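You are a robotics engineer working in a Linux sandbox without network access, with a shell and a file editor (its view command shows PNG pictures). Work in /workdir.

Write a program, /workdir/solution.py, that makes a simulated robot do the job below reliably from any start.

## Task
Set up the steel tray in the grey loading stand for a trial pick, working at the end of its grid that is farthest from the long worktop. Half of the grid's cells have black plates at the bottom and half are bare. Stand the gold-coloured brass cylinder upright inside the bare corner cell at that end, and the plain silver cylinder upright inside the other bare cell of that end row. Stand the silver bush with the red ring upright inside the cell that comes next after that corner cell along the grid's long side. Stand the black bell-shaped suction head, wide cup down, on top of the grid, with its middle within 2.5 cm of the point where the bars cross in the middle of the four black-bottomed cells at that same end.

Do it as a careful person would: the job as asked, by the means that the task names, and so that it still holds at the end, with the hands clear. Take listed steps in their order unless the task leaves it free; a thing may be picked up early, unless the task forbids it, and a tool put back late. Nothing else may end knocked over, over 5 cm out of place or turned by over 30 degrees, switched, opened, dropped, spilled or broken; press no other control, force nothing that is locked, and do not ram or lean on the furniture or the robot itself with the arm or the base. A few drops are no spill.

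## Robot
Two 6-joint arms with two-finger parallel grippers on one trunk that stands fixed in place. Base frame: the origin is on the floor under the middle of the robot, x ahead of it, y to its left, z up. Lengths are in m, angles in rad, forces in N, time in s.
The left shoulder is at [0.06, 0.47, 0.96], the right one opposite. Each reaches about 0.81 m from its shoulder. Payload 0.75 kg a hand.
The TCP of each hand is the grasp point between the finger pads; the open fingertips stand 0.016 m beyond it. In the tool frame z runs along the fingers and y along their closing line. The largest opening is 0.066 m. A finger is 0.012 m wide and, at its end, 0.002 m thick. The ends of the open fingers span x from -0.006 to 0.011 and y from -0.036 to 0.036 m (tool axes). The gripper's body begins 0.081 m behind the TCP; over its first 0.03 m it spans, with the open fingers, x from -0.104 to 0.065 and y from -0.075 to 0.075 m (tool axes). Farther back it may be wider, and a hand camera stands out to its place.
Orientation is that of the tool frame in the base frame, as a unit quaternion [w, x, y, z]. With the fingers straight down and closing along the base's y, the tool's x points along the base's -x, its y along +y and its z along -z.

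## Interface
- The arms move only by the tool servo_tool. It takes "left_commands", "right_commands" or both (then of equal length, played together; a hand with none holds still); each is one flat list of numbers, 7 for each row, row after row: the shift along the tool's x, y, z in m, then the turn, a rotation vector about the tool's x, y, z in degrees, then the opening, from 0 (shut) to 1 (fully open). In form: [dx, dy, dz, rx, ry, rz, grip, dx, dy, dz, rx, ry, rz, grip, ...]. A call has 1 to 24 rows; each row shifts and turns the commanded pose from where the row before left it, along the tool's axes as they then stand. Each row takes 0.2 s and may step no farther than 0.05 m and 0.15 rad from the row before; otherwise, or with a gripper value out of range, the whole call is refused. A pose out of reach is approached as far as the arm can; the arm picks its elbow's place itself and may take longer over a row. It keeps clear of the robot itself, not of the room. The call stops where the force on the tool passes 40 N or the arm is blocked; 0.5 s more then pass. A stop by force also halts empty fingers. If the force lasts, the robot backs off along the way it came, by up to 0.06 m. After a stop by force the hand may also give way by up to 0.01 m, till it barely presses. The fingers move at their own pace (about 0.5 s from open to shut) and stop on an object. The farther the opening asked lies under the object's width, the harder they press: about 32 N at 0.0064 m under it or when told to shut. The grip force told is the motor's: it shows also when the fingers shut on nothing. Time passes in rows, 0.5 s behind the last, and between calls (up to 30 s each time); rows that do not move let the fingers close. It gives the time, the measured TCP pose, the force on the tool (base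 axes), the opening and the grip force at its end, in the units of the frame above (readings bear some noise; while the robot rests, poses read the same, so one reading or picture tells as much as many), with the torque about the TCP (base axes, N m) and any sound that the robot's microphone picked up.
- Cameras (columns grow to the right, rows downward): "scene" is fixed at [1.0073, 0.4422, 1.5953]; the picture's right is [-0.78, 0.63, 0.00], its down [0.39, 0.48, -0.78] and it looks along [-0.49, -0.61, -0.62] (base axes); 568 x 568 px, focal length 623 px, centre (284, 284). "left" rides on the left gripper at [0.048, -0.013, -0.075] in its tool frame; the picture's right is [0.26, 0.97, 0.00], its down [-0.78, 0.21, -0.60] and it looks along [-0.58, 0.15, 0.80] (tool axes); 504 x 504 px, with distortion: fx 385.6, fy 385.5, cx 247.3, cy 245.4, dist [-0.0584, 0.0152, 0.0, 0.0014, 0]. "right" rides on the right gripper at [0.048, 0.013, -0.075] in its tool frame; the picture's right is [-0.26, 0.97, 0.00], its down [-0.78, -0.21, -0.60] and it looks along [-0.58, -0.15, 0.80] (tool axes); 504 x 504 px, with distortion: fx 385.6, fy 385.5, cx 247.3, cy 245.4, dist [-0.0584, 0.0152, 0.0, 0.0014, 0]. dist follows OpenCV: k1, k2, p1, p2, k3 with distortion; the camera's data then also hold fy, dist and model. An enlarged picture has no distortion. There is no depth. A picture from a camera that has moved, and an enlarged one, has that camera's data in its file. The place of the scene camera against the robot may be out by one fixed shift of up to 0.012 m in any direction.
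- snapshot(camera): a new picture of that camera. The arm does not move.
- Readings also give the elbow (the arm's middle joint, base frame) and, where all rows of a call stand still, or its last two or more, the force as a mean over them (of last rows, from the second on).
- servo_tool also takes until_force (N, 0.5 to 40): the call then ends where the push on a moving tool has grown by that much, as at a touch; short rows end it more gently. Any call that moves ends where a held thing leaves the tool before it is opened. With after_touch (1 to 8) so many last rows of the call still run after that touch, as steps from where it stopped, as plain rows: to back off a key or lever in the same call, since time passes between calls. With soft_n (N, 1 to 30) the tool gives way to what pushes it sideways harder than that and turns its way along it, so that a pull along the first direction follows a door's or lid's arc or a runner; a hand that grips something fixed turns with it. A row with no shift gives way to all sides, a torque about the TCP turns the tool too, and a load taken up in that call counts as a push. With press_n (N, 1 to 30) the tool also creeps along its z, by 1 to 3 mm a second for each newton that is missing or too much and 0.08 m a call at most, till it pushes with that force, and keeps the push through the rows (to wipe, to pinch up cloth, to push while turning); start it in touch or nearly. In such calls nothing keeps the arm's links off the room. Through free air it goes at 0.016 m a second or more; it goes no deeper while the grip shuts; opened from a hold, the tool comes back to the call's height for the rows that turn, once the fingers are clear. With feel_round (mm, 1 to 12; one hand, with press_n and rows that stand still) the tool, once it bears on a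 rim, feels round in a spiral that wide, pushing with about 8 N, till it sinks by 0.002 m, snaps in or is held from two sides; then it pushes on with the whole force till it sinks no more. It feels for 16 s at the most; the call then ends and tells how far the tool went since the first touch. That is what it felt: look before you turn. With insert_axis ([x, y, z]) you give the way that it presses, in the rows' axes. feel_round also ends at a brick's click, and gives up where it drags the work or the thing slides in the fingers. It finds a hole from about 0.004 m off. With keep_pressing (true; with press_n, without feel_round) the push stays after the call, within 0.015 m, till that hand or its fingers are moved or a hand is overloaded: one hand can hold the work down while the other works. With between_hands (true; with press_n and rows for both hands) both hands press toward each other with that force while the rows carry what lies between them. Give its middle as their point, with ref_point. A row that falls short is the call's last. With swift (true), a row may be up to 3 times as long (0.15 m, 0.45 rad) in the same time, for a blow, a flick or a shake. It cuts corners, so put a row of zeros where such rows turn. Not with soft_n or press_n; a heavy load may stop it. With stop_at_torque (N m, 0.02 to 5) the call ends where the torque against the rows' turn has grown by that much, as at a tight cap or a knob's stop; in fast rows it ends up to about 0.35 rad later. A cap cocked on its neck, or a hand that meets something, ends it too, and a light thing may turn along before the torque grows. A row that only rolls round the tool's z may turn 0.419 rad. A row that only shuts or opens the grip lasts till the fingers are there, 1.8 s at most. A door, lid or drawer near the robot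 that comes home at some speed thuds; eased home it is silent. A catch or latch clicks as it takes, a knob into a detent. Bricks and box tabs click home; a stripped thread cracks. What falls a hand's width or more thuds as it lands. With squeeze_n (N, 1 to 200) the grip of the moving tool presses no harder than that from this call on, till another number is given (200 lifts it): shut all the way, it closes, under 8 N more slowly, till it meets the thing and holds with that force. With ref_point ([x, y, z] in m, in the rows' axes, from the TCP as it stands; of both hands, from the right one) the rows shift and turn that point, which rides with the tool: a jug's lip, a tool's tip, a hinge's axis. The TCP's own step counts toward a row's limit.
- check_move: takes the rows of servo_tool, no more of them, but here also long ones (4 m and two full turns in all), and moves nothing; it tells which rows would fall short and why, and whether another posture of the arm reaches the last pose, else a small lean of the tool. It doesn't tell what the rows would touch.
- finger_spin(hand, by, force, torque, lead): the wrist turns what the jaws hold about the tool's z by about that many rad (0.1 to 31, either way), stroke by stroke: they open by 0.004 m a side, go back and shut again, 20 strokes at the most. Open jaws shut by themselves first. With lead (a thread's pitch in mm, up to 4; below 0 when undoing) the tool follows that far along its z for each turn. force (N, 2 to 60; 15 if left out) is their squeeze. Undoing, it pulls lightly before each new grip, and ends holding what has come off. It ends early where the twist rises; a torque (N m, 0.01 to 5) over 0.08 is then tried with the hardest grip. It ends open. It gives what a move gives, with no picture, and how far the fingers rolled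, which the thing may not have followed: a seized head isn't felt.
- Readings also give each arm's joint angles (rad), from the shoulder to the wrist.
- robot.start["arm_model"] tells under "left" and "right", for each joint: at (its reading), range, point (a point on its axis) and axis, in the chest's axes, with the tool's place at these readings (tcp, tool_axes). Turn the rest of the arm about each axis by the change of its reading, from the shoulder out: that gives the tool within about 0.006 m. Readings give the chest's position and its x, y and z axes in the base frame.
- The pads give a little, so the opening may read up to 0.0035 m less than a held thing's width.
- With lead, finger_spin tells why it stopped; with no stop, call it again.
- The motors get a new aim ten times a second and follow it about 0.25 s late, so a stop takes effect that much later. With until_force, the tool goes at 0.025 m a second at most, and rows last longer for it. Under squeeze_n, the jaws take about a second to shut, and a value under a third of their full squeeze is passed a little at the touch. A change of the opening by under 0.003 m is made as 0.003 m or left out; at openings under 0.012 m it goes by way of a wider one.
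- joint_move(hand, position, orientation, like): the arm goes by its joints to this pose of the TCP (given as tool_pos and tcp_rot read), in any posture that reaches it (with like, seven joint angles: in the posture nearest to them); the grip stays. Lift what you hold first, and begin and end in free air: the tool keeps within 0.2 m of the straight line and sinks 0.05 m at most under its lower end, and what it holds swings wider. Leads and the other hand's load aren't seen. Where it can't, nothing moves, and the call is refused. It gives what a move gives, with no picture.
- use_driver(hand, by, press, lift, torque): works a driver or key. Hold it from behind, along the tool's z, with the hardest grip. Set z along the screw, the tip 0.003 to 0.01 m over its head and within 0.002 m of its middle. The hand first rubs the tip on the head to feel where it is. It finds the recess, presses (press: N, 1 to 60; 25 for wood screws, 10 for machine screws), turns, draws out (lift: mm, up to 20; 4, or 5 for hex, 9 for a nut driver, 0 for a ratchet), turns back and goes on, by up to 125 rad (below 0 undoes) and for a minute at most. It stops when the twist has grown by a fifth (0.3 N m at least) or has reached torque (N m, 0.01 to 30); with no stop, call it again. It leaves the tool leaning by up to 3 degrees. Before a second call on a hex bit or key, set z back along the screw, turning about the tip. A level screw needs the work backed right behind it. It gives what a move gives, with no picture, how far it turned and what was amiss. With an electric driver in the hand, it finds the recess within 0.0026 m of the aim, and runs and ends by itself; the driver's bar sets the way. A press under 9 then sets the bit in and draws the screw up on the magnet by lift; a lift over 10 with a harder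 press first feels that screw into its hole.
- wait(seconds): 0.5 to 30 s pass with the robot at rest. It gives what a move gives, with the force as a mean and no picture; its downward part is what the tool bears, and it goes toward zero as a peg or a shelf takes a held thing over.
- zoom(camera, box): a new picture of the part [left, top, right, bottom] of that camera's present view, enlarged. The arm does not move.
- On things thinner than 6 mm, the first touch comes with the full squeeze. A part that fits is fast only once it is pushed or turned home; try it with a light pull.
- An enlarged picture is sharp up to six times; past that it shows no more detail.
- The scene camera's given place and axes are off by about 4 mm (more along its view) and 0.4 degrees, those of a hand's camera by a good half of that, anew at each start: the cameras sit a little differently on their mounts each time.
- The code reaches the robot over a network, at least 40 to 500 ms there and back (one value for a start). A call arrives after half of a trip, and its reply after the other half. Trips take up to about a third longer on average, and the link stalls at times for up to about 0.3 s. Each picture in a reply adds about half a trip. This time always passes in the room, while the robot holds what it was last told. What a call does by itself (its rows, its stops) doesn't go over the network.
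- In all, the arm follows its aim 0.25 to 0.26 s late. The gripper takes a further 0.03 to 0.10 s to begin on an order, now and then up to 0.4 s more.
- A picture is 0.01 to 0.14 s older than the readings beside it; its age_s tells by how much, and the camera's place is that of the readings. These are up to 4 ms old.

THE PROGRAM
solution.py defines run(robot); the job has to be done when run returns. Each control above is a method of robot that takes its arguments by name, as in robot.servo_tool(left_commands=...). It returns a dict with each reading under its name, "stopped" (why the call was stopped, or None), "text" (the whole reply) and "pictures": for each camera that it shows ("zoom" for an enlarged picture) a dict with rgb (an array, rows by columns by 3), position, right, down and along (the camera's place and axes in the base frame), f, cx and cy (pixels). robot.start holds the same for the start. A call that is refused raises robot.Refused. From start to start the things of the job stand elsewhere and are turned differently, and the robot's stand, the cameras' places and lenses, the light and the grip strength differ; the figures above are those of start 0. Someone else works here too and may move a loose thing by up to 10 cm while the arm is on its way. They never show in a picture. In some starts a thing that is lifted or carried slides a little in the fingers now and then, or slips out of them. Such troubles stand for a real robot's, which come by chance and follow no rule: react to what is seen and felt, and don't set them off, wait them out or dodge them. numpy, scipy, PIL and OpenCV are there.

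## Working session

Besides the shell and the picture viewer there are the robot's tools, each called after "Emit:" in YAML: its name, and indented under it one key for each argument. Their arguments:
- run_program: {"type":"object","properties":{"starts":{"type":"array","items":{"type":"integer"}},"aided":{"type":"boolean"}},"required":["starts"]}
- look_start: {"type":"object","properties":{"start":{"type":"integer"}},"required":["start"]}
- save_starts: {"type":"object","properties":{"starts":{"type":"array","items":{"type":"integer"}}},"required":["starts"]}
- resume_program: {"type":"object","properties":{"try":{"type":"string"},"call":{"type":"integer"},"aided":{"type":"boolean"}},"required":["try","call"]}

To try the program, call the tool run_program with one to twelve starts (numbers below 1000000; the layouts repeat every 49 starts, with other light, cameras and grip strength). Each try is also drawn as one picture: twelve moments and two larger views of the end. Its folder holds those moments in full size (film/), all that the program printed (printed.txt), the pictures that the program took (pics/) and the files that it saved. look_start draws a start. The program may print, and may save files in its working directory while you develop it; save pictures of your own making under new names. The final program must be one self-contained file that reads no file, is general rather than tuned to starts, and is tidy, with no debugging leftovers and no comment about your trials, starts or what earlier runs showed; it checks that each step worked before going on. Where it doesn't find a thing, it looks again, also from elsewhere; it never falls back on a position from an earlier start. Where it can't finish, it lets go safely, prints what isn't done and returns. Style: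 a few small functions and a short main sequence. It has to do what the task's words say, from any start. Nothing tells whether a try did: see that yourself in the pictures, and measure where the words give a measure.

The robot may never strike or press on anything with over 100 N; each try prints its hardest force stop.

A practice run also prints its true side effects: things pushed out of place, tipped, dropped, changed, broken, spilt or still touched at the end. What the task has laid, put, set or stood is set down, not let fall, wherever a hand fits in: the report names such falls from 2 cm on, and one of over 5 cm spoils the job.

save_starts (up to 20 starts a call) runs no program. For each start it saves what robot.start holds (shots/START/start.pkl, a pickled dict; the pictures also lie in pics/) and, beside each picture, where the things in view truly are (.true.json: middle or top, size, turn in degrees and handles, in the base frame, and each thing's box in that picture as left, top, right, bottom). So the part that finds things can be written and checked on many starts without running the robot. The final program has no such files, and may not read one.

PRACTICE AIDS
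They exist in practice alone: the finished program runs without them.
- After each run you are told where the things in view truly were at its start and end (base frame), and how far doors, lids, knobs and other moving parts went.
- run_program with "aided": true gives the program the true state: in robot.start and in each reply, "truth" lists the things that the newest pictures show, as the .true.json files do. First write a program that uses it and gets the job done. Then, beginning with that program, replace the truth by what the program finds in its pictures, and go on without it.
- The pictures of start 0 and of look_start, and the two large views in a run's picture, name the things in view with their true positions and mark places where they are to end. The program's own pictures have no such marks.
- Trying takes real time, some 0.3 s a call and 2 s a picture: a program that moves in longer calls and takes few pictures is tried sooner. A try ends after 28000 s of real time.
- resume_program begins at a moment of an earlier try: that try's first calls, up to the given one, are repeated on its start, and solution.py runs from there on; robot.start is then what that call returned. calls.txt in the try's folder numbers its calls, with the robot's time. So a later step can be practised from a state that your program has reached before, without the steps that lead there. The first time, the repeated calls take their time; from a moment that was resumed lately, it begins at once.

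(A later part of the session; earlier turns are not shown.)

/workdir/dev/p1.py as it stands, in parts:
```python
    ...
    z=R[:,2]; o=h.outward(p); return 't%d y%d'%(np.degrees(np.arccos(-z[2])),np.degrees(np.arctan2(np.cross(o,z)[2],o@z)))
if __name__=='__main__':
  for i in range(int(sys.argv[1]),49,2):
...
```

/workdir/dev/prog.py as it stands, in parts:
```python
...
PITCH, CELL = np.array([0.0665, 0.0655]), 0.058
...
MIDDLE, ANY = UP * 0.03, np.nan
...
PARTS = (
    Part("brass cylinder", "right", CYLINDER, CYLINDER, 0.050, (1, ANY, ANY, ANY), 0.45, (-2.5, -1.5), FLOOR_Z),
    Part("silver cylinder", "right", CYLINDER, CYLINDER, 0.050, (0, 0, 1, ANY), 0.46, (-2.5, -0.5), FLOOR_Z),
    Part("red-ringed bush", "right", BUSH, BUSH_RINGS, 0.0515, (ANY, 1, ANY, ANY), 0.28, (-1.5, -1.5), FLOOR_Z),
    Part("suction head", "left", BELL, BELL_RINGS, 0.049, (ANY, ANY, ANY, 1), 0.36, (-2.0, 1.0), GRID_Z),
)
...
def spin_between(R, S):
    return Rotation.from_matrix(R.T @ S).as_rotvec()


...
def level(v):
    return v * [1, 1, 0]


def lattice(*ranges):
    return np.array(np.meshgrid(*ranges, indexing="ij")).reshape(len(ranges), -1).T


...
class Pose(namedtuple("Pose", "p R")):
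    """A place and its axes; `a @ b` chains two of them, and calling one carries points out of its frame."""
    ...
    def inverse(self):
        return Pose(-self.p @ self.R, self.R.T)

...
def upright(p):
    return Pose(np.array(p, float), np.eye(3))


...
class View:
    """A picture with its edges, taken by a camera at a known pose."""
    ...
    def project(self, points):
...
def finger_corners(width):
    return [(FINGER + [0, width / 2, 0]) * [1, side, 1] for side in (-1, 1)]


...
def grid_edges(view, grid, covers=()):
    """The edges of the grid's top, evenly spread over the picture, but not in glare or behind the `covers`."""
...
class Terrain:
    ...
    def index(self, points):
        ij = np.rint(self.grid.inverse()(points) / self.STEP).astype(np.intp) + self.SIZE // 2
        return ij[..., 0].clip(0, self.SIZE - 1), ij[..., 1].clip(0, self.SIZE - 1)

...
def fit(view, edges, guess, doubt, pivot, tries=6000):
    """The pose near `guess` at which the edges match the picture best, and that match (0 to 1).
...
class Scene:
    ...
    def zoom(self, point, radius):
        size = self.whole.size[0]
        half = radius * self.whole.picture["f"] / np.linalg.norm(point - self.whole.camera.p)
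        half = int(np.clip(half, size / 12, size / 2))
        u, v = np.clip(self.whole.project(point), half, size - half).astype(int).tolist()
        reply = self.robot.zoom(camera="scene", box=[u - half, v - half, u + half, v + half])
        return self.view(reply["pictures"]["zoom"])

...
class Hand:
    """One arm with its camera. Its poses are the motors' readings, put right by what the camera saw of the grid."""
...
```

Emit:
run_program:
  starts: [157,158,159,160,161,162,163,164,165,166,167,168]

```text
start 157: the program ran to its end; ended at 254 s after 186 calls; force stops 0; side effects: none; picture: runs/039_start157/film.png
truly, at the start (base frame, m): red-ringed short bush middle [0.482, -0.276, 0.889], turned -43.0 degrees; second outer open grid cell top [0.599, -0.098, 0.795], turned 90.0 degrees; aluminium blank middle [0.658, -0.293, 0.89], turned -1.0 degrees; brass blank middle [0.304, -0.28, 0.89], turned -105.0 degrees; suction head middle [0.468, 0.256, 0.89], turned 160.0 degrees; steel cell grid middle [0.698, -0.001, 0.817], turned 90.0 degrees; vent button middle [0.468, 0.256, 0.922], slid to -0.0 (shut 0.0, open 0.003); black nest plate middle [0.599, 0.064, 0.8], turned 90.0 degrees
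truly, at the end (base frame, m): red-ringed short bush middle [0.602, -0.096, 0.824], turned -33.0 degrees; second outer open grid cell top [0.599, -0.098, 0.795], turned 90.0 degrees; aluminium blank middle [0.534, -0.03, 0.825], turned 15.0 degrees; brass blank middle [0.533, -0.096, 0.825], turned -107.0 degrees; suction head middle [0.57, 0.063, 0.87], turned 151.0 degrees; steel cell grid middle [0.697, -0.001, 0.817], turned 90.0 degrees
truly, parts that move: vent button slides from 0 (shut) to 3 (open) mm: -0 at the start, -0 to -0 on the way, -0 at the end; sliding carrier plate slides from 0 (shut) to 240 (open) mm: 0 at the start, 0 to 0 on the way, 0 at the end; gauge carriage slides from 0 (shut) to 85 (open) mm: 0 at the start, 0 to 0 on the way, 0 at the end

start 158: the program ran to its end; ended at 294 s after 216 calls; force stops 0; side effects: none; picture: runs/039_start158/film.png
truly, at the start (base frame, m): red-ringed short bush middle [0.418, -0.277, 0.889], turned 88.0 degrees; second outer open grid cell top [0.599, -0.098, 0.795], turned 90.0 degrees; aluminium blank middle [0.508, -0.297, 0.89], turned -150.0 degrees; first inner open grid cell top [0.532, -0.033, 0.795], turned 90.0 degrees; brass blank middle [0.343, -0.162, 0.89], turned 62.0 degrees; first outer open grid cell top [0.532, -0.098, 0.795], turned 90.0 degrees; suction head middle [0.47, 0.286, 0.89], turned -110.0 degrees; steel cell grid middle [0.698, -0.002, 0.817], turned 90.0 degrees; vent button middle [0.47, 0.286, 0.922], slid to -0.0 (shut 0.0, open 0.003); black nest plate middle [0.599, 0.063, 0.8], turned 90.0 degrees
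truly, at the end (base frame, m): red-ringed short bush middle [0.603, -0.099, 0.824], turned 88.0 degrees; second outer open grid cell top [0.599, -0.098, 0.795], turned 90.0 degrees; aluminium blank middle [0.534, -0.033, 0.825], turned -123.0 degrees; brass blank middle [0.533, -0.099, 0.825], turned 50.0 degrees; first outer open grid cell top [0.532, -0.098, 0.795], turned 90.0 degrees; suction head middle [0.569, 0.06, 0.87], turned -121.0 degrees; steel cell grid middle [0.698, -0.002, 0.817], turned 90.0 degrees
truly, parts that move: vent button slides from 0 (shut) to 3 (open) mm: -0 at the start, -0 to -0 on the way, -0 at the end; sliding carrier plate slides from 0 (shut) to 240 (open) mm: 0 at the start, 0 to 0 on the way, 0 at the end

start 159: the program ran to its end; ended at 257 s after 193 calls; force stops 0; side effects: none; picture: runs/039_start159/film.png
truly, at the start (base frame, m): red-ringed short bush middle [0.486, -0.249, 0.889], turned 91.0 degrees; second outer open grid cell top [0.599, -0.098, 0.795], turned 90.0 degrees; aluminium blank middle [0.658, -0.262, 0.89], turned 102.0 degrees; brass blank middle [0.39, -0.284, 0.89], turned 57.0 degrees; suction head middle [0.479, 0.284, 0.89], turned -166.0 degrees; steel cell grid middle [0.698, -0.001, 0.817], turned 90.0 degrees; vent button middle [0.479, 0.284, 0.922], slid to -0.0 (shut 0.0, open 0.003); black nest plate middle [0.599, 0.064, 0.8], turned 90.0 degrees
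truly, at the end (base frame, m): red-ringed short bush middle [0.604, -0.098, 0.824], turned 102.0 degrees; second outer open grid cell top [0.599, -0.098, 0.795], turned 90.0 degrees; aluminium blank middle [0.537, -0.034, 0.825], turned 121.0 degrees; brass blank middle [0.535, -0.098, 0.825], turned 68.0 degrees; suction head middle [0.57, 0.061, 0.87], turned 171.0 degrees; steel cell grid middle [0.698, -0.001, 0.817], turned 90.0 degrees
truly, parts that move: vent button slides from 0 (shut) to 3 (open) mm: -0 at the start, -0 to -0 on the way, -0 at the end; sliding carrier plate slides from 0 (shut) to 240 (open) mm: 0 at the start, 0 to 0 on the way, 0 at the end

start 160: the program ran to its end; ended at 265 s after 199 calls; force stops 0; side effects: none; picture: runs/039_start160/film.png
truly, at the start (base frame, m): red-ringed short bush middle [0.503, -0.273, 0.889], turned 20.0 degrees; second outer open grid cell top [0.599, -0.098, 0.795], turned 90.0 degrees; aluminium blank middle [0.642, -0.282, 0.89], turned -95.0 degrees; brass blank middle [0.345, -0.273, 0.89], turned 54.0 degrees; suction head middle [0.419, 0.274, 0.89], turned 111.0 degrees; steel cell grid middle [0.698, -0.002, 0.817], turned 90.0 degrees; vent button middle [0.419, 0.274, 0.922], slid to -0.0 (shut 0.0, open 0.003); black nest plate middle [0.599, 0.063, 0.8], turned 90.0 degrees
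truly, at the end (base frame, m): red-ringed short bush middle [0.601, -0.097, 0.824], turned 24.0 degrees; second outer open grid cell top [0.599, -0.098, 0.795], turned 90.0 degrees; aluminium blank middle [0.534, -0.034, 0.825], turned -76.0 degrees; brass blank middle [0.534, -0.099, 0.825], turned 65.0 degrees; suction head middle [0.571, 0.059, 0.87], turned 99.0 degrees; steel cell grid middle [0.698, -0.002, 0.817], turned 90.0 degrees
truly, parts that move: vent button slides from 0 (shut) to 3 (open) mm: -0 at the start, -0 to -0 on the way, -0 at the end; sliding carrier plate slides from 0 (shut) to 240 (open) mm: 0 at the start, 0 to 0 on the way, 0 at the end

start 161: the program ran to its end; ended at 248 s after 195 calls; force stops 0; side effects: none; picture: runs/039_start161/film.png
truly, at the start (base frame, m): red-ringed short bush middle [0.576, -0.281, 0.889], turned 120.0 degrees; second outer open grid cell top [0.599, -0.098, 0.795], turned 90.0 degrees; aluminium blank middle [0.66, -0.276, 0.89], turned -56.0 degrees; first inner open grid cell top [0.532, -0.033, 0.795], turned 90.0 degrees; brass blank middle [0.307, -0.275, 0.89], turned -155.0 degrees; first outer open grid cell top [0.532, -0.098, 0.795], turned 90.0 degrees; suction head middle [0.542, 0.253, 0.89], turned 111.0 degrees; steel cell grid middle [0.698, -0.002, 0.817], turned 90.0 degrees; vent button middle [0.542, 0.253, 0.922], slid to -0.0 (shut 0.0, open 0.003); black nest plate middle [0.599, 0.063, 0.8], turned 90.0 degrees
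truly, at the end (base frame, m): red-ringed short bush middle [0.6, -0.097, 0.824], turned 140.0 degrees; second outer open grid cell top [0.599, -0.098, 0.795], turned 90.0 degrees; aluminium blank middle [0.535, -0.032, 0.825], turned -36.0 degrees; first inner open grid cell top [0.532, -0.033, 0.795], turned 90.0 degrees; brass blank middle [0.534, -0.097, 0.825], turned -155.0 degrees; first outer open grid cell top [0.532, -0.098, 0.795], turned 90.0 degrees; suction head middle [0.567, 0.062, 0.87], turned 102.0 degrees; steel cell grid middle [0.698, -0.002, 0.817], turned 90.0 degrees
truly, parts that move: vent button slides from 0 (shut) to 3 (open) mm: -0 at the start, -0 to -0 on the way, -0 at the end; sliding carrier plate slides from 0 (shut) to 240 (open) mm: 0 at the start, 0 to 0 on the way, 0 at the end

start 162: the program ran to its end; ended at 359 s after 241 calls; force stops 0; side effects: none; picture: runs/039_start162/film.png
truly, at the start (base frame, m): red-ringed short bush middle [0.412, -0.344, 0.889], turned 24.0 degrees; second outer open grid cell top [0.599, -0.148, 0.795], turned 90.0 degrees; aluminium blank middle [0.673, -0.342, 0.89], turned -39.0 degrees; first inner open grid cell top [0.532, -0.083, 0.795], turned 90.0 degrees; brass blank middle [0.351, -0.311, 0.89], turned -3.0 degrees; first outer open grid cell top [0.532, -0.148, 0.795], turned 90.0 degrees; suction head middle [0.526, 0.215, 0.89], turned -24.0 degrees; steel cell grid middle [0.698, -0.052, 0.817], turned 90.0 degrees; vent button middle [0.526, 0.215, 0.922], slid to -0.0 (shut 0.0, open 0.003); black nest plate middle [0.599, 0.013, 0.8], turned 90.0 degrees
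truly, at the end (base frame, m): red-ringed short bush middle [0.601, -0.146, 0.824], turned 34.0 degrees; second outer open grid cell top [0.599, -0.148, 0.795], turned 90.0 degrees; aluminium blank middle [0.533, -0.081, 0.825], turned -8.0 degrees; first inner open grid cell top [0.532, -0.083, 0.795], turned 90.0 degrees; brass blank middle [0.531, -0.144, 0.825], turned -115.0 degrees; first outer open grid cell top [0.532, -0.148, 0.795], turned 90.0 degrees; suction head middle [0.568, 0.013, 0.87], turned -32.0 degrees; steel cell grid middle [0.698, -0.051, 0.817], turned 90.0 degrees
truly, parts that move: vent button slides from 0 (shut) to 3 (open) mm: -0 at the start, -0 to -0 on the way, -0 at the end; sliding carrier plate slides from 0 (shut) to 240 (open) mm: 0 at the start, 0 to 0 on the way, 0 at the end

start 163: the program ran to its end; ended at 261 s after 190 calls; force stops 0; side effects: none; picture: runs/039_start163/film.png
truly, at the start (base frame, m): red-ringed short bush middle [0.387, -0.252, 0.889], turned -169.0 degrees; second outer open grid cell top [0.599, -0.098, 0.795], turned 90.0 degrees; aluminium blank middle [0.522, -0.278, 0.89], turned 84.0 degrees; first inner open grid cell top [0.532, -0.033, 0.795], turned 90.0 degrees; brass blank middle [0.304, -0.278, 0.89], turned -112.0 degrees; first outer open grid cell top [0.532, -0.098, 0.795], turned 90.0 degrees; suction head middle [0.517, 0.277, 0.89], turned -9.0 degrees; steel cell grid middle [0.698, -0.002, 0.817], turned 90.0 degrees; vent button middle [0.517, 0.277, 0.922], slid to -0.0 (shut 0.0, open 0.003); black nest plate middle [0.599, 0.063, 0.8], turned 90.0 degrees
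truly, at the end (base frame, m): red-ringed short bush middle [0.6, -0.096, 0.824], turned -165.0 degrees; second outer open grid cell top [0.599, -0.098, 0.795], turned 90.0 degrees; aluminium blank middle [0.535, -0.031, 0.825], turned 104.0 degrees; first inner open grid cell top [0.532, -0.033, 0.795], turned 90.0 degrees; brass blank middle [0.532, -0.096, 0.825], turned -113.0 degrees; first outer open grid cell top [0.532, -0.098, 0.795], turned 90.0 degrees; suction head middle [0.568, 0.062, 0.87], turned -29.0 degrees; steel cell grid middle [0.698, -0.002, 0.817], turned 90.0 degrees
truly, parts that move: vent button slides from 0 (shut) to 3 (open) mm: -0 at the start, -0 to -0 on the way, -0 at the end; sliding carrier plate slides from 0 (shut) to 240 (open) mm: 0 at the start, 0 to 0 on the way, 0 at the end

start 164: the program ran to its end; ended at 267 s after 208 calls; force stops 0; side effects: none; picture: runs/039_start164/film.png
truly, at the start (base frame, m): red-ringed short bush middle [0.506, -0.275, 0.889], turned 92.0 degrees; second outer open grid cell top [0.649, -0.098, 0.795], turned 90.0 degrees; aluminium blank middle [0.559, -0.24, 0.89], turned 72.0 degrees; first inner open grid cell top [0.582, -0.033, 0.795], turned 90.0 degrees; brass blank middle [0.405, -0.274, 0.89], turned -134.0 degrees; first outer open grid cell top [0.582, -0.098, 0.795], turned 90.0 degrees; suction head middle [0.537, 0.284, 0.89], turned 65.0 degrees; steel cell grid middle [0.748, -0.002, 0.817], turned 90.0 degrees; vent button middle [0.537, 0.284, 0.922], slid to -0.0 (shut 0.0, open 0.003)
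truly, at the end (base frame, m): red-ringed short bush middle [0.649, -0.089, 0.824], turned 90.0 degrees; second outer open grid cell top [0.649, -0.098, 0.795], turned 90.0 degrees; aluminium blank middle [0.58, -0.02, 0.825], turned 88.0 degrees; first inner open grid cell top [0.582, -0.033, 0.795], turned 90.0 degrees; brass blank middle [0.581, -0.094, 0.825], turned -156.0 degrees; suction head middle [0.618, 0.064, 0.87], turned 67.0 degrees; steel cell grid middle [0.747, 0.0, 0.817], turned 90.0 degrees
truly, parts that move: vent button slides from 0 (shut) to 3 (open) mm: -0 at the start, -0 to -0 on the way, -0 at the end; sliding carrier plate slides from 0 (shut) to 240 (open) mm: 0 at the start, 0 to 0 on the way, 0 at the end

start 165: the program ran to its end; ended at 250 s after 196 calls; force stops 0; side effects: none; picture: runs/039_start165/film.png
truly, at the start (base frame, m): red-ringed short bush middle [0.497, -0.249, 0.889], turned -172.0 degrees; second outer open grid cell top [0.599, -0.048, 0.795], turned 90.0 degrees; aluminium blank middle [0.557, -0.206, 0.89], turned -135.0 degrees; first inner open grid cell top [0.532, 0.017, 0.795], turned 90.0 degrees; brass blank middle [0.39, -0.225, 0.89], turned 46.0 degrees; first outer open grid cell top [0.532, -0.048, 0.795], turned 90.0 degrees; suction head middle [0.531, 0.305, 0.89], turned 88.0 degrees; steel cell grid middle [0.698, 0.049, 0.817], turned 90.0 degrees; vent button middle [0.531, 0.305, 0.922], slid to -0.0 (shut 0.0, open 0.003); black nest plate middle [0.599, 0.114, 0.8], turned 90.0 degrees
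truly, at the end (base frame, m): red-ringed short bush middle [0.6, -0.048, 0.824], turned -162.0 degrees; second outer open grid cell top [0.599, -0.048, 0.795], turned 90.0 degrees; aluminium blank middle [0.534, 0.017, 0.825], turned -105.0 degrees; first inner open grid cell top [0.532, 0.017, 0.795], turned 90.0 degrees; brass blank middle [0.534, -0.047, 0.825], turned 47.0 degrees; first outer open grid cell top [0.532, -0.048, 0.795], turned 90.0 degrees; suction head middle [0.57, 0.109, 0.87], turned 68.0 degrees; steel cell grid middle [0.697, 0.048, 0.817], turned 90.0 degrees
truly, parts that move: vent button slides from 0 (shut) to 3 (open) mm: -0 at the start, -0 to -0 on the way, -0 at the end; sliding carrier plate slides from 0 (shut) to 240 (open) mm: 0 at the start, 0 to 0 on the way, 0 at the end

start 166: the program ran to its end; ended at 346 s after 203 calls; force stops 0; side effects: none; picture: runs/039_start166/film.png
truly, at the start (base frame, m): red-ringed short bush middle [0.506, -0.284, 0.889], turned 79.0 degrees; second outer open grid cell top [0.599, -0.098, 0.795], turned 90.0 degrees; aluminium blank middle [0.708, -0.277, 0.89], turned -11.0 degrees; brass blank middle [0.431, -0.252, 0.89], turned 67.0 degrees; suction head middle [0.489, 0.281, 0.89], turned 139.0 degrees; steel cell grid middle [0.698, -0.001, 0.817], turned 90.0 degrees; vent button middle [0.489, 0.281, 0.922], slid to -0.0 (shut 0.0, open 0.003); black nest plate middle [0.599, 0.064, 0.8], turned 90.0 degrees
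truly, at the end (base frame, m): red-ringed short bush middle [0.602, -0.1, 0.824], turned 100.0 degrees; second outer open grid cell top [0.599, -0.098, 0.795], turned 90.0 degrees; aluminium blank middle [0.538, -0.034, 0.825], turned 7.0 degrees; brass blank middle [0.535, -0.098, 0.825], turned 82.0 degrees; suction head middle [0.567, 0.06, 0.87], turned 118.0 degrees; steel cell grid middle [0.696, -0.003, 0.817], turned 90.0 degrees
truly, parts that move: vent button slides from 0 (shut) to 3 (open) mm: -0 at the start, -0 to -0 on the way, -0 at the end; sliding carrier plate slides from 0 (shut) to 240 (open) mm: 0 at the start, 0 to 0 on the way, 0 at the end

start 167: the program ran to its end; ended at 241 s after 189 calls; force stops 0; side effects: none; picture: runs/039_start167/film.png
truly, at the start (base frame, m): red-ringed short bush middle [0.5, -0.285, 0.889], turned 5.0 degrees; second outer open grid cell top [0.599, -0.098, 0.795], turned 90.0 degrees; aluminium blank middle [0.617, -0.263, 0.89], turned 77.0 degrees; brass blank middle [0.369, -0.285, 0.89], turned -143.0 degrees; first outer open grid cell top [0.532, -0.098, 0.795], turned 90.0 degrees; suction head middle [0.482, 0.253, 0.89], turned 164.0 degrees; steel cell grid middle [0.698, -0.001, 0.817], turned 90.0 degrees; vent button middle [0.482, 0.253, 0.922], slid to -0.0 (shut 0.0, open 0.003); black nest plate middle [0.599, 0.064, 0.8], turned 90.0 degrees
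truly, at the end (base frame, m): red-ringed short bush middle [0.6, -0.095, 0.824], turned 13.0 degrees; second outer open grid cell top [0.599, -0.098, 0.795], turned 90.0 degrees; aluminium blank middle [0.53, -0.03, 0.825], turned 98.0 degrees; brass blank middle [0.532, -0.094, 0.825], turned -134.0 degrees; first outer open grid cell top [0.532, -0.098, 0.795], turned 90.0 degrees; suction head middle [0.57, 0.063, 0.87], turned 151.0 degrees; steel cell grid middle [0.697, -0.001, 0.817], turned 90.0 degrees
truly, parts that move: vent button slides from 0 (shut) to 3 (open) mm: -0 at the start, -0 to -0 on the way, -0 at the end; sliding carrier plate slides from 0 (shut) to 240 (open) mm: 0 at the start, 0 to 0 on the way, 0 at the end

start 168: the program ran to its end; ended at 276 s after 210 calls; force stops 0; side effects: none; picture: runs/039_start168/film.png
truly, at the start (base frame, m): red-ringed short bush middle [0.495, -0.285, 0.889], turned 56.0 degrees; second outer open grid cell top [0.599, -0.098, 0.795], turned 90.0 degrees; aluminium blank middle [0.677, -0.279, 0.89], turned -60.0 degrees; brass blank middle [0.416, -0.289, 0.89], turned 107.0 degrees; suction head middle [0.52, 0.281, 0.89], turned -106.0 degrees; steel cell grid middle [0.698, -0.002, 0.817], turned 90.0 degrees; vent button middle [0.52, 0.281, 0.922], slid to -0.0 (shut 0.0, open 0.003); black nest plate middle [0.599, 0.063, 0.8], turned 90.0 degrees
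truly, at the end (base frame, m): red-ringed short bush middle [0.6, -0.096, 0.824], turned 65.0 degrees; second outer open grid cell top [0.599, -0.098, 0.795], turned 90.0 degrees; aluminium blank middle [0.533, -0.031, 0.825], turned -29.0 degrees; brass blank middle [0.531, -0.095, 0.825], turned 116.0 degrees; suction head middle [0.569, 0.061, 0.87], turned -127.0 degrees; steel cell grid middle [0.698, -0.002, 0.817], turned 90.0 degrees
truly, parts that move: vent button slides from 0 (shut) to 3 (open) mm: -0 at the start, -0 to -0 on the way, -0 at the end; sliding carrier plate slides from 0 (shut) to 240 (open) mm: 0 at the start, 0 to 0 on the way, 0 at the end
```

```bash
cd /workdir; for d in runs/039_*; do echo "$(basename $d) [$(cat $d/printed.txt | tr '\n' ';' | cut -c1-200)] $(ls $d/pics | grep png | sed 's/.png//; s/^[0-9]*_//' | cut -c1 | tr -d '\n')"; done
python - <<'E'
import numpy as np
ends={157:((.57,.063),(.697,-.001)),158:((.569,.06),(.698,-.002)),159:((.57,.061),(.698,-.001)),160:((.571,.059),(.698,-.002)),161:((.567,.062),(.698,-.002)),162:((.568,.013),(.698,-.051)),163:((.568,.062),(.698,-.002)),164:((.618,.064),(.747,0)),165:((.57,.109),(.697,.048)),166:((.567,.06),(.696,-.003)),167:((.57,.063),(.697,-.001)),168:((.569,.061),(.698,-.002))}
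for k,(h,g) in ends.items(): print(k, round(1000*np.linalg.norm(np.array(h)-np.array(g)-[-.133,.069])), end='; ')
E
ls runs/039_start164/pics | grep right.png | tr '\n' ' '; echo;  ls runs/039_start162/pics | grep png | tr '\n' ' ' | sed 's/.png//g' | cut -c1-900
```

```text
039_start157 [] lrsszsszzzzrrrrszzzrrszzzzrrrszzrrszzzzrrrszrrszzzzllllsllszzzz
039_start158 [] lrsszsszzzzrrrrszzzrrszzzzrrrszzrrszzzzrrrszrszzzzzrrrszrrszzzzllllsllszzzz
039_start159 [] lrsszsszzzzzrrrrszzzrrszzzzrrrszzrrszzzzrrrszrrszzzzllllsllszzzz
039_start160 [] lrsszsszzzzzzzrrrrszzzrrszzzzrrrszzzzzzrrszzzzrrrszrrszzzzllllsllszzzz
039_start161 [] lrsszsszzzzzzrrrrszzzrrszzzzrrrszzrrszzzzrrrszrrszzzzllllsllszzzz
039_start162 [] lrsszsszzzzzzzrrrrszzzrszzzzzzzzzzzzrrrrszzzrrszzzzrrrszzrrszzzzrrrszrrszzzzllllsllszzzz
039_start163 [] lrsszsszzzzzzzzrrrrszzzrrszzzzrrrszzrrszzzzrrrszrrszzzzllllsllszzzz
039_start164 [] lrsszsszzzzzzrrszzzzzzrrrszzzrrszzzzrrrszzzrrszzzzrrrszrrszzzzllllsllszzzz
039_start165 [] lrsszsszzzzzrrrrszzzrrszzzzrrrszzzzzzrrszzzzrrrszrrszzzzllllsllszzzz
039_start166 [] lrsszsszzzzzrrszzzzzrrrszzzrrszzzzrrrszzrrszzzzrrrszrrszzzzllllsllszzzz
039_start167 [] lrsszsszzzzzrrrrszzzrrszzzzrrrszzrrszzzzrrrszrrszzzzllllsllszzzz
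039_start168 [] lrsszsszzzzzzzrrrrszzzrrszzzzrrrszzrrszzzzrrszzzzzrrrszrrszzzzllllsllszzzz
157 8; 158 8; 159 9; 160 10; 161 5; 162 6; 163 6; 164 6; 165 10; 166 7; 167 8; 168 7; 000_right.png 018_right.png 022_right.png 037_right.png 039_right.png 045_right.png 053_right.png 065_right.png 092_right.png 094_right.png 102_right.png 110_right.png 117_right.png 144_right.png 146_right.png 151_right.png 156_right.png 165_right.png 
000_left 000_right 000_scene 003_scene 004_zoom 005_scene 006_scene 007_zoom 008_zoom 009_zoom 011_zoom 012_zoom 013_zoom 015_zoom 019_right 023_right 025_right 031_right 032_scene 033_zoom 034_zoom 035_zoom 038_right 050_scene 051_zoom 052_zoom 053_zoom 054_zoom 055_zoom 057_zoom 058_zoom 060_zoom 062_zoom 064_zoom 066_zoom 067_zoom 071_right 075_right 077_right 083_right 084_scene 085_zoom 086_zoom 087_zoom 090_right 103_right 122_scene 123_zoom 124_zoom 125_zoom 126_zoom 130_right 132_right 142_right 143_scene 144_zoom 145_zoom 149_right 157_right 176_scene 177_zoom 178_zoom 179_zoom 180_zoom 183_right 186_right 191_right 192_scene 193_zoom 195_right 205_right 223_scene 224_zoom 225_zoom 226_zoom 227_zoom 230_left 234_left 236_left 241_left 242_scene 245_left 253_left 268_scene 269_zoom 270_zoom 271_zoom 272_zoom 
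```

```bash
cd /workdir; ls runs/039_start158/pics | grep png | tr '\n' ' ' | sed 's/.png//g' | cut -c330-700; python - <<'E'
from PIL import Image, ImageDraw
import glob
def last(run,k,suffix): return sorted(glob.glob(f'/workdir/runs/{run}/pics/*{suffix}.png'))[k]
items=[('039_start162','038_right'),('039_start162','050_scene'),('039_start162','071_right'),('039_start164','117_right')]
fs=[f'/workdir/runs/{r}/pics/{n}.png' for r,n in items]
z=sorted(glob.glob('/workdir/runs/039_start164/pics/*zoom.png'))
fs+=[z[-3],z[-1]]
s=sorted(glob.glob('/workdir/runs/039_start158/pics/*scene.png'))
fs+=[s[-5],s[-1]]
S=380;o=Image.new('RGB',(S*4,S*2))
for i,f in enumerate(fs):
    m=Image.open(f).convert('RGB').resize((S,S)); ImageDraw.Draw(m).text((4,4),f.split('/')[3][-3:]+' '+f.split('/')[-1],fill=(255,0,255)); o.paste(m,(S*(i%4),S*(i//4)))
o.save('/workdir/view/a.png')
E
```

```text
scene 122_zoom 123_zoom 124_zoom 125_zoom 129_right 131_right 135_right 136_scene 137_zoom 139_right 150_scene 151_zoom 152_zoom 153_zoom 154_zoom 155_zoom 159_right 161_right 164_right 165_scene 166_zoom 168_right 176_right 194_scene 195_zoom 196_zoom 197_zoom 198_zoom 201_left 205_left 207_left 212_left 213_scene 216_left 224_left 240_scene 241_zoom 242_zoom 243_zoom
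```

View /workdir/view/a.png

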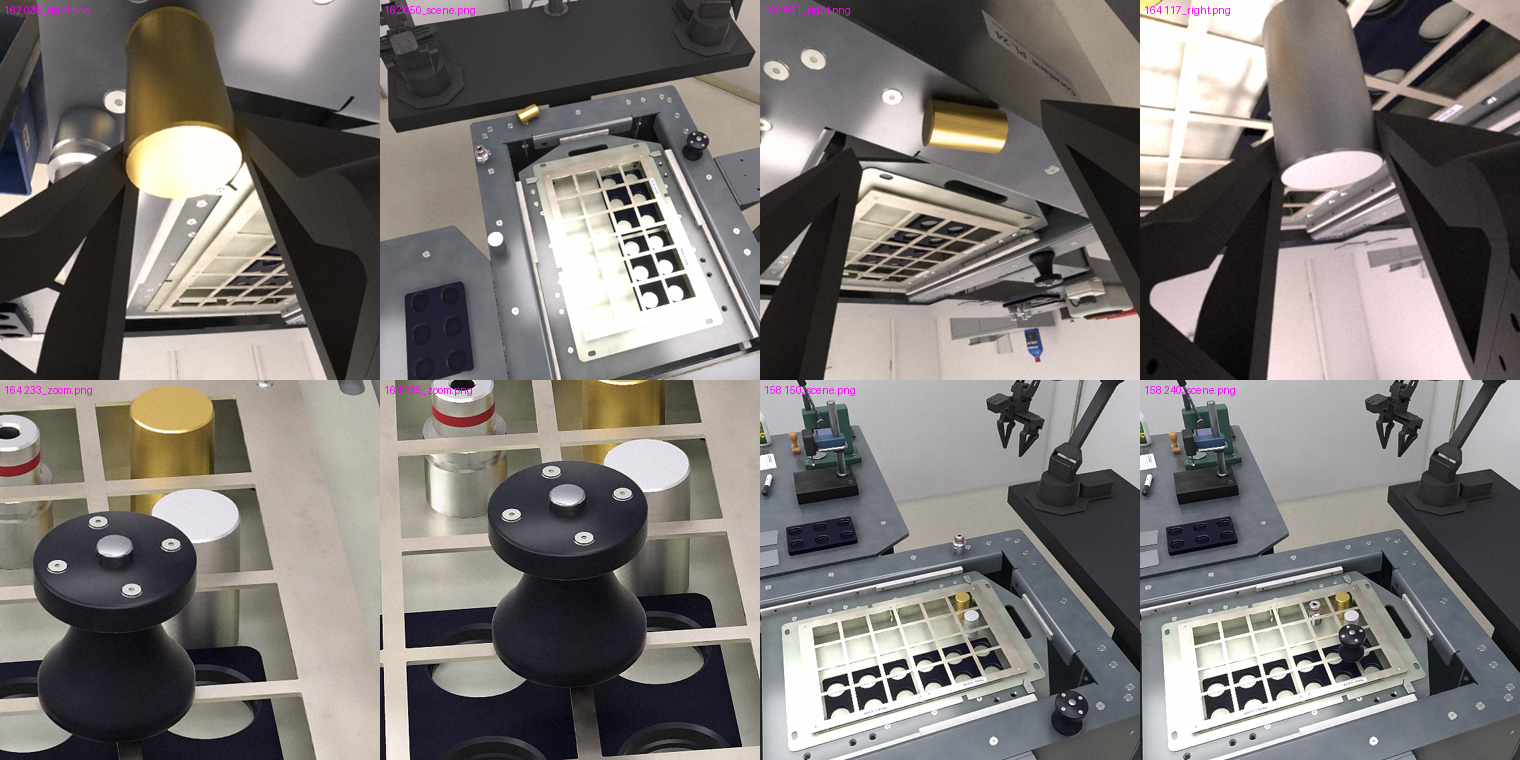

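```bash
cd /workdir; grep -E " (grid|inhand|lean|fingers|down|held) " runs/033_start143/log.txt | awk '$1<216' | cut -c1-130 | head -50
```

```text
   4.4 #5 scene grid [ 0.683 -0.005  0.843] 0.5873
  25.8 #14 fingers [-1.2  0.2  4.2] 0.5897
  25.8 #14 grid [-12.7   2.8  -3.1] [ 4. -1. -2.] 0.6093 640
  61.8 #36 held [ 2.3 -0.1 -1.5] 0.0343
  88.0 #55 inhand [-0.9  0.1  2.4] [ 0.7 -1.3  0. ] 0.7343
  88.0 #55 grid [-4.1  0.1 -0.3] [0.6 0.5 0.7] 0.4797 406
  88.0 #55 lean [ 1.8 -2.4 -0. ]
  92.0 #57 down [-1.5 -0.5 37.1] 0.041 -0.02819
  93.2 #58 down [ 0.6  0.8 36.9] 0.029 -0.02023
  94.5 #59 down [ 1.4  0.9 27.7] 0.017 -0.009428
  95.8 #60 down [ 0.4 -0.1 13.4] 0.005 -0.0009873
 130.7 #85 held [-0.8 -0.6 -1.6] 0.0343
 151.3 #100 inhand [1.4 0.3 1.1] [-0.1  0.1  0. ] 0.6625
 151.3 #100 grid [-5.2 -1.8  2.3] [-2.4  0.2 -2. ] 0.4492 372
 151.3 #100 lean [ 0. -1.  0.]
 153.9 #101 down [-2.7  0.5 65.2] 0.065 -0.002739
 155.1 #102 down [ 1.8  1.7 56.2] 0.053 0.0004671
 156.2 #103 down [ 1.9  1.4 44.2] 0.041 0.00366
 157.3 #104 down [ 0.1 -0.4 29.6] 0.029 0.004249
 158.5 #105 down [ 0.4 -0.  17.1] 0.017 0.004336
 159.7 #106 down [-0.2 -0.7  4.9] 0.005 0.004222
 190.9 #129 held [-0.1  0.4 -0.7] 0.025
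 205.2 #140 inhand [ 0.3 -0.5  0.8] [-0.2  0.2  0. ] 0.561
 205.2 #140 grid [ 5.   0.8 -0.2] [ 1.5 -1.1  0.9] 0.4676 325
 205.2 #140 lean [ 0.1  1.  -0. ]
 208.2 #141 down [ 2.4 -0.4 43.1] 0.053 -0.00993
 209.2 #142 down [ 0.4  0.5 38.3] 0.041 -0.01265
 210.4 #143 down [-0.5  0.6 31. ] 0.029 -0.01066
 211.6 #144 down [-0.2  0.8 23.8] 0.017 -0.003881
 212.9 #145 down [ 0.7  1.2 12.5] 0.005 0.00368
```

```bash
cd /workdir; cat dev/replay.py; cat dev/c4.py | head -60; grep -h -A1 " inhand " runs/03[2346]_*/log.txt runs/028_*/log.txt | grep " grid " | awk '{print $(NF-1)}' | sort -n | awk '{a[NR]=$1} END{print NR, a[1],a[int(NR*.05)],a[int(NR*.1)],a[int(NR*.25)],a[int(NR*.5)],a[int(NR*.9)]}'
```

```text
# feeds a logged try back to the present program: replay.py RUN LASTCALL [FIRSTPRINTED]
import sys,glob,pickle,numpy as np,cv2,prog
d='/workdir/runs/'+sys.argv[1]; L=pickle.load(open(d+'/log.pkl','rb')); last=int(sys.argv[2]); first=int(sys.argv[3]) if len(sys.argv)>3 else last
files=sorted(glob.glob(d+'/pics/*.png'))
for n,k,r,T in L:
    for c in sorted(r.get('pictures',{})):
        f=files.pop(0); assert f.endswith(c+'.png'),(f,c); r['pictures'][c]['file']=f
class End(BaseException): pass
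class Rob:
    Refused=KeyError; i=0
    def get(s):
        r=L[s.i][2]; r.setdefault('text','')
        for p in r.get('pictures',{}).values(): p['rgb']=cv2.imread(p['file'])[...,::-1].copy()
        return r
    def __init__(s): s.start=s.get()
    def __getattr__(s,n):
        def f(**k):
            s.i+=1
            if s.i>last: raise End
            if L[s.i][0]!=n: print('diverged',s.i,n,L[s.i][0]); raise End
            return s.get()
        return f
R=Rob()
def LOG(*a):
    if R.i>=first: print('#%d'%(R.i+1),*[((x*1000).round(1) if np.abs(x).max()<.09 else x.round(3)) if isinstance(x,np.ndarray) else x for x in a])
prog.LOG=LOG
try: prog.run(R)
except End: pass
import pickle,sys,numpy as np
from scipy.spatial.transform import Rotation as Ro
L=pickle.load(open('/workdir/runs/%s/log.pkl'%sys.argv[1],'rb')); a,b=int(sys.argv[2]),int(sys.argv[3]); s='right'
def rd(r):
    w,x,y,z=r[s+'_tcp_rot']; return np.array(r[s+'_tool_pos']),Ro.from_quat([x,y,z,w]).as_matrix()
p,R=rd(L[0][2])
for i,(n,k,r,T) in enumerate(L):
    if n!='servo_tool' or s+'_commands' not in k: continue
    rows=np.reshape(k[s+'_commands'],(-1,7))
    for row in rows: p=p+R@row[:3]; R=R@Ro.from_rotvec(np.radians(row[3:6])).as_matrix()
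    q,Q=rd(r)
    if a<=i<=b: print(i,len(rows),r['time'],q,((q-p)*1000).round(),np.degrees(Ro.from_matrix(Q@R.T).as_rotvec()).round(1),np.round(r[s+'_joint angles'],2),r[s+'_contact_force'],r['stopped'] or '')
    if r['stopped']: p,R=q,Q
160 0.2172 0.4422 0.4645 0.4942 0.5333 0.6244
```

```bash
cd /workdir/dev; mkdir -p /tmp/lu; cat > dump_lu.py <<'E'
# dumps the line-up views of a logged try
import sys,glob,pickle,numpy as np,cv2,prog,copy
run=sys.argv[1]
d='/workdir/runs/'+run; L=pickle.load(open(d+'/log.pkl','rb'))
files=sorted(glob.glob(d+'/pics/*.png'))
for n,k,r,T in L:
    for c in sorted(r.get('pictures',{})):
        f=files.pop(0); assert f.endswith(c+'.png'),(f,c); r['pictures'][c]['file']=f
class End(BaseException): pass
class Rob:
    Refused=KeyError; i=0
    def get(s):
        r=L[s.i][2]; r.setdefault('text','')
        for p in r.get('pictures',{}).values(): p['rgb']=cv2.imread(p['file'])[...,::-1].copy()
        return r
    def __init__(s): s.start=s.get()
    def __getattr__(s,n):
        def f(**k):
            s.i+=1
            if s.i>=len(L) or L[s.i][0]!=n: print(run,'diverged',s.i,len(L)); raise End
            return s.get()
        return f
R=Rob(); prog.LOG=lambda *a:None
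out=[]
fg=prog.Hand.find_grid
def g(self,view,grid,doubt,covers=()):
    e=dict(run=run,i=R.i,side=self.side,picture={k:v for k,v in view.picture.items() if k!='rgb'},camera=tuple(view.camera),pose=tuple(self.pose),reading=tuple(self.reading),width=self.width,grid=tuple(grid),doubt=doubt,covers=list(covers),truth=L[R.i][3],part=cur.get('part'),seen=cur.get('seen'))
    ok=fg(self,view,grid,doubt,covers); e['after']=tuple(self.pose); e['ok']=ok; out.append(e); cur.clear()
    if sum(bool(len(x['covers'])) for x in out)>=int(sys.argv[2]): raise End
    return ok
prog.Hand.find_grid=g
cur={}
fp=prog.fit_part
def f(view,part,pose,doubt):
    r=fp(view,part,pose,doubt); cur['part']=prog.PARTS.index(part); cur['seen']=tuple(r[0]); return r
prog.fit_part=f
try: prog.run(R)
except End: pass
pickle.dump(out,open('/tmp/lu/%s.pkl'%run,'wb'))
E
time (python dump_lu.py 033_start143 4 & python dump_lu.py 034_start143 3; wait)
cat > lu1.py <<'E'
import sys,glob,pickle,numpy as np,cv2,prog
from prog import *
prog.LOG=lambda *a:None
TN=['brass blank','aluminium blank','red-ringed short bush','suction head']
def load(e):
    p=dict(e['picture']); p['rgb']=cv2.imread(p['file'])[...,::-1].copy()
    return View(p,Pose(*e['camera']))
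def edges_of(e,view):
    pose=Pose(*e['pose']); w=e['width']
    behind = np.array([[0.03, 0.04, -0.06], [-0.015, 0.03, -0.06]])
    fingers = [pose(np.vstack([corners, (behind + [0, w / 2, 0]) * [1, side, 1]])) for side, corners in zip((-1, 1), finger_corners(w))]
    return grid_edges(view,Pose(*e['grid']),[*fingers,*e['covers']])
def error(e,seen):
    T=e['truth']; true=np.array(T[TN[e['part']]]['centre'])-(np.array(T['steel cell grid']['centre'])+[0.0005,0.002,0.023])
    return (seen.inverse()(Pose(*e['seen'])(MIDDLE))-true)*1000
if __name__=='__main__':
  for f in sys.argv[1:]:
    for e in pickle.load(open(f,'rb')):
        if not len(e['covers']): continue
        view=load(e); ed=edges_of(e,view); grid=Pose(*e['grid']); pose=Pose(*e['pose'])
        for doubt,tries in ((0.005,12500),(0.005,50000),(0.008,50000)):
            seen,m=fit(view,ed,grid,[doubt]*3+[5*doubt]*3,pose.p,tries)
            print(e['run'],e['i'],e['part'],doubt,tries,round(m,3),error(e,seen).round(1),np.degrees(spin_between(grid.R,seen.R)).round(1))
        if e['part']==1:
            im=cv2.resize(view.picture['rgb'][...,::-1].copy(),None,fx=2,fy=2)
            seen,m=fit(view,ed,grid,[0.005]*3+[0.025]*3,pose.p,12500)
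            for u,v in view.project(seen(ed[0])): cv2.circle(im,(int(2*u+1),int(2*v+1)),2,(0,0,255),-1)
            cv2.imwrite('/workdir/view/a.png',im)
E
python lu1.py /tmp/lu/034_start143.pkl /tmp/lu/033_start143.pkl
```

```text
034_start143 39 0 0.005 12500 0.507 [ 0.4 -0.6 -1.3] [ 0.6 -0.2  0.7]
034_start143 39 0 0.005 50000 0.509 [ 0.4 -0.6 -1.3] [ 0.6 -0.2  0.7]
034_start143 39 0 0.008 50000 0.507 [ 0.3 -0.6 -1.3] [ 0.6 -0.2  0.7]
034_start143 88 1 0.005 12500 0.5 [-0.8  0.   0.4] [-0.5 -0.2 -3.2]
034_start143 88 1 0.005 50000 0.5 [-0.8  0.   0.4] [-0.5 -0.2 -3.2]
034_start143 88 1 0.008 50000 0.499 [-0.8 -0.   0.5] [-0.5 -0.2 -3.3]
034_start143 167 2 0.005 12500 0.385 [-0.9 10.3 -1. ] [-0.2  0.6  2.9]
034_start143 167 2 0.005 50000 0.382 [-1.  10.3 -1.1] [-0.2  0.5  2.9]
034_start143 167 2 0.008 50000 0.415 [-0.9 16.3 -3.8] [0.8 0.7 2.8]
033_start143 54 0 0.005 12500 0.48 [ 0.4  0.2 -1. ] [ 0.6 -0.2  0.9]
033_start143 54 0 0.005 50000 0.482 [ 0.5  0.1 -1.1] [ 0.6 -0.2  0.8]
033_start143 54 0 0.008 50000 0.48 [ 0.8 -0.  -0.9] [ 0.6 -0.4  0.6]
033_start143 99 1 0.005 12500 0.449 [-1.4 -7.   1.5] [-0.2 -0.4 -3.1]
033_start143 99 1 0.005 50000 0.523 [-1.1  0.6  0.9] [-0.4 -0.2 -3.3]
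033_start143 99 1 0.008 50000 0.521 [-1.1  0.5  0.9] [-0.4 -0.2 -3.4]
033_start143 139 2 0.005 12500 0.468 [-0.1 -0.6  1.9] [0.2 1.4 1.6]
033_start143 139 2 0.005 50000 0.465 [-0.1 -0.6  2. ] [0.2 1.4 1.6]
033_start143 139 2 0.008 50000 0.466 [-0.  -0.6  2. ] [0.3 1.3 1.6]
033_start143 186 3 0.005 12500 0.611 [-2.2  0.7  2.8] [-0.1 -0.3  0.2]
033_start143 186 3 0.005 50000 0.612 [-2.2  0.7  2.8] [-0.1 -0.3  0.2]
033_start143 186 3 0.008 50000 0.612 [-2.2  0.7  2.8] [-0.1 -0.3  0.2]
real	2m20.521s
user	3m26.692s
sys	0m8.087s
```

View /workdir/view/a.png

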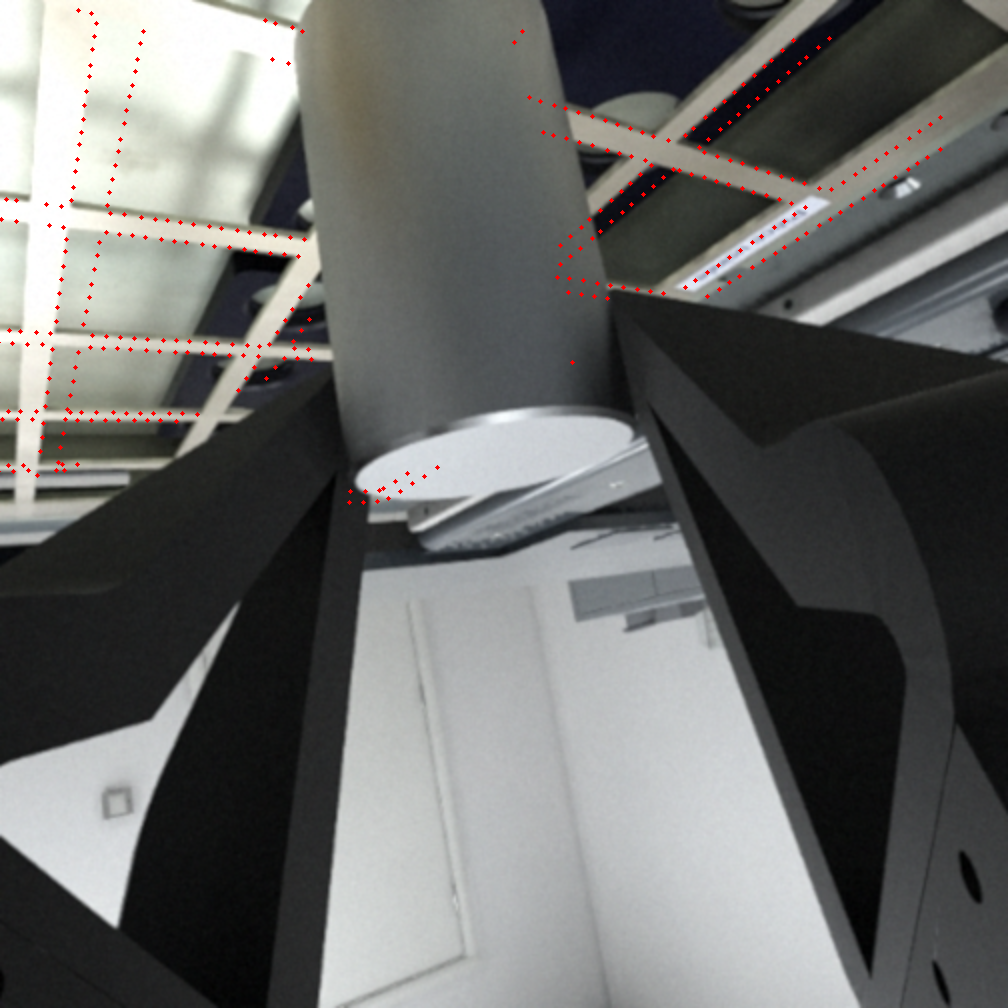

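```bash
cd /workdir; grep -E " (grid|inhand|lean|down|touch) |truth alu" runs/034_start143/log.txt | awk '$1>118 && $1<160' | cut -c1-110 | tail -24; ls -d runs/*/log.pkl | sed 's/runs.//; s/_start.*//' | uniq -c | tail -14 | tr '\n' ';'
```

```text
 126.8 #85    truth aluminium [0.548, -0.133, 0.905] 1
 128.3 #86    truth aluminium [0.538, -0.081, 0.904] 1
 130.0 #87    truth aluminium [0.526, -0.026, 0.905] 1
 130.0 #89 inhand [0.6 0.  0.5] [ 0.2 -0.4  0. ] 0.6152
 130.0 #89 grid [-4.2  4.   2.1] [-2.5 -0.2 -2.1] 0.5 386
 130.0 #89 lean [ 0.1 -1.   0. ]
 133.1 #89    truth aluminium [0.53, -0.029, 0.9] 1
 133.1 #90 down [-1.8  1.9 75.3] 0.077 -0.003677
 134.4 #90    truth aluminium [0.535, -0.028, 0.897] 1
 134.4 #91 down [ 3.7  2.2 72.4] 0.065 0.003736
 135.7 #91    truth aluminium [0.532, -0.03, 0.877] 1
 135.7 #92 down [ 1.  -0.6 51.8] 0.053 0.002553
 136.8 #92    truth aluminium [0.532, -0.03, 0.867] 1
 136.8 #93 down [ 1.5 -0.5 41.7] 0.041 0.003269
 138.0 #93    truth aluminium [0.531, -0.03, 0.854] 1
 138.0 #94 down [ 0.6 -1.3 29.5] 0.029 0.003786
 139.2 #94    truth aluminium [0.531, -0.029, 0.841] 1
 139.2 #95 down [ 0.8 -1.  16.6] 0.017 0.003403
 140.3 #95    truth aluminium [0.529, -0.027, 0.83] 1
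 140.3 #96 down [-0.3  1.   5.4] 0.005 0.00382
 141.2 #96    truth aluminium [0.529, -0.026, 0.826] 1
 141.2 #97 touch [ 0.515 -0.035  0.855] 0.00332
 142.2 #98 touch [ 0.516 -0.035  0.854] 0.00702
 143.1 #99 touch [ 0.517 -0.034  0.854] 0.01092
      8 021;      8 022;      6 023;      4 024;      8 025;      2 027;     12 028;      1 029;     12 032;     12 033;      1 034;      2 036;      1 037;      1 038;
```

```bash
cd /workdir/dev; ls -d ../runs/02[8]_*/ ../runs/03[236]_*/ | xargs -n1 basename | grep -v 033_start143 > /tmp/list.txt; wc -l /tmp/list.txt; (time (OMP_NUM_THREADS=1 OPENBLAS_NUM_THREADS=1 xargs -P2 -I{} python dump_lu.py {} 4 < /tmp/list.txt)) 2>&1 | tail -40
```

```text
37 /tmp/list.txt
Still running in the background as job /tmp/bash_jobs.1000/5c712e4f868f (pid 9632).
```

```bash
ls /tmp/lu | wc -l; sleep 500; ls /tmp/lu | wc -l; cat /tmp/bash_jobs.1000/5c712e4f868f/stdout
```

```text
32
39
37 /tmp/list.txt

real	23m54.824s
user	45m16.557s
sys	1m38.119s
```

```bash
cd /workdir/dev; cat > lu2.py <<'E'
from lu1 import *
import time
from multiprocessing import Pool
def one(f):
    rows=[]
    for e in pickle.load(open(f,'rb')):
        if not len(e['covers']) or e['part'] is None: continue
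        view=load(e); ed=edges_of(e,view); grid=Pose(*e['grid']); pose=Pose(*e['pose']); d=e['doubt']
        if len(ed[0])<120: continue
        D=np.array([d]*3+[5*d]*3); r=dict(run=e['run'],i=e['i'],part=e['part'],n=len(ed[0]),d=d,over=np.linalg.norm(level(grid.inverse()(pose.p))-[-.15,0,0])<0.13)
        t=time.time(); seen,m=fit(view,ed,grid,D,pose.p,int(5e8*d*d)); r['base']=(m,error(e,seen),time.time()-t)
        t=time.time(); s2,m2=fit(view,ed,grid,D,pose.p,int(20e8*d*d)); r['more']=(m2,error(e,s2),time.time()-t)
        t=time.time(); alts=[fit(view,ed,seen@upright(s*[*(PITCH-CELL),0]),[0.0015]*3+[0.008]*3,pose.p,600) for s in lattice((-1,0,1),(-1,0,1),[0])]
        s3,m3=max([(seen,m),*alts],key=lambda x:x[1]); r['alt']=(m3,error(e,s3),time.time()-t); r['alts']=[a[1] for a in alts]
        rows.append(r)
    return rows
if __name__=='__main__':
    with Pool(2) as p: rows=sum(p.map(one,sorted(glob.glob('/tmp/lu/0*.pkl'))),[])
    pickle.dump(rows,open('/tmp/lu_rows.pkl','wb'))
    for k in ('base','more','alt'):
        E=np.array([np.abs(r[k][1][:2]).max() for r in rows if r['over']]); print(k,len(E),np.percentile(E,[50,90,100]).round(1),(E>4).sum(),np.mean([r[k][2] for r in rows]).round(2))
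    for r in rows:
        if max(np.abs(r[k][1][:2]).max() for k in ('base','more','alt'))>4: print(r['run'],r['i'],r['part'],r['over'],r['n'],r['d'],*['| %.2f %s'%(r[k][0],r[k][1].round(0)) for k in ('base','more','alt')])
E
OMP_NUM_THREADS=1 OPENBLAS_NUM_THREADS=1 python lu2.py
```

```text
base 152 [ 1.1  2.1 17.4] 2 0.82
more 152 [ 1.1  2.1 24.3] 2 1.7
alt 152 [ 1.1  2.2 17.7] 1 0.88
028_start103 116 1 False 350 0.005 | 0.22 [11.  1.  2.] | 0.24 [13.  1.  4.] | 0.22 [19.  1.  2.]
028_start120 216 3 True 385 0.005 | 0.60 [-1.  2.  2.] | 0.53 [-2.  6.  5.] | 0.61 [-1.  2.  2.]
032_start131 215 3 True 197 0.005 | 0.33 [-17. -16. -17.] | 0.33 [-24. -15. -15.] | 0.35 [-18. -16. -17.]
033_start143 99 1 True 372 0.005 | 0.45 [-1. -7.  2.] | 0.52 [-1.  1.  1.] | 0.53 [-1.  1.  1.]
```

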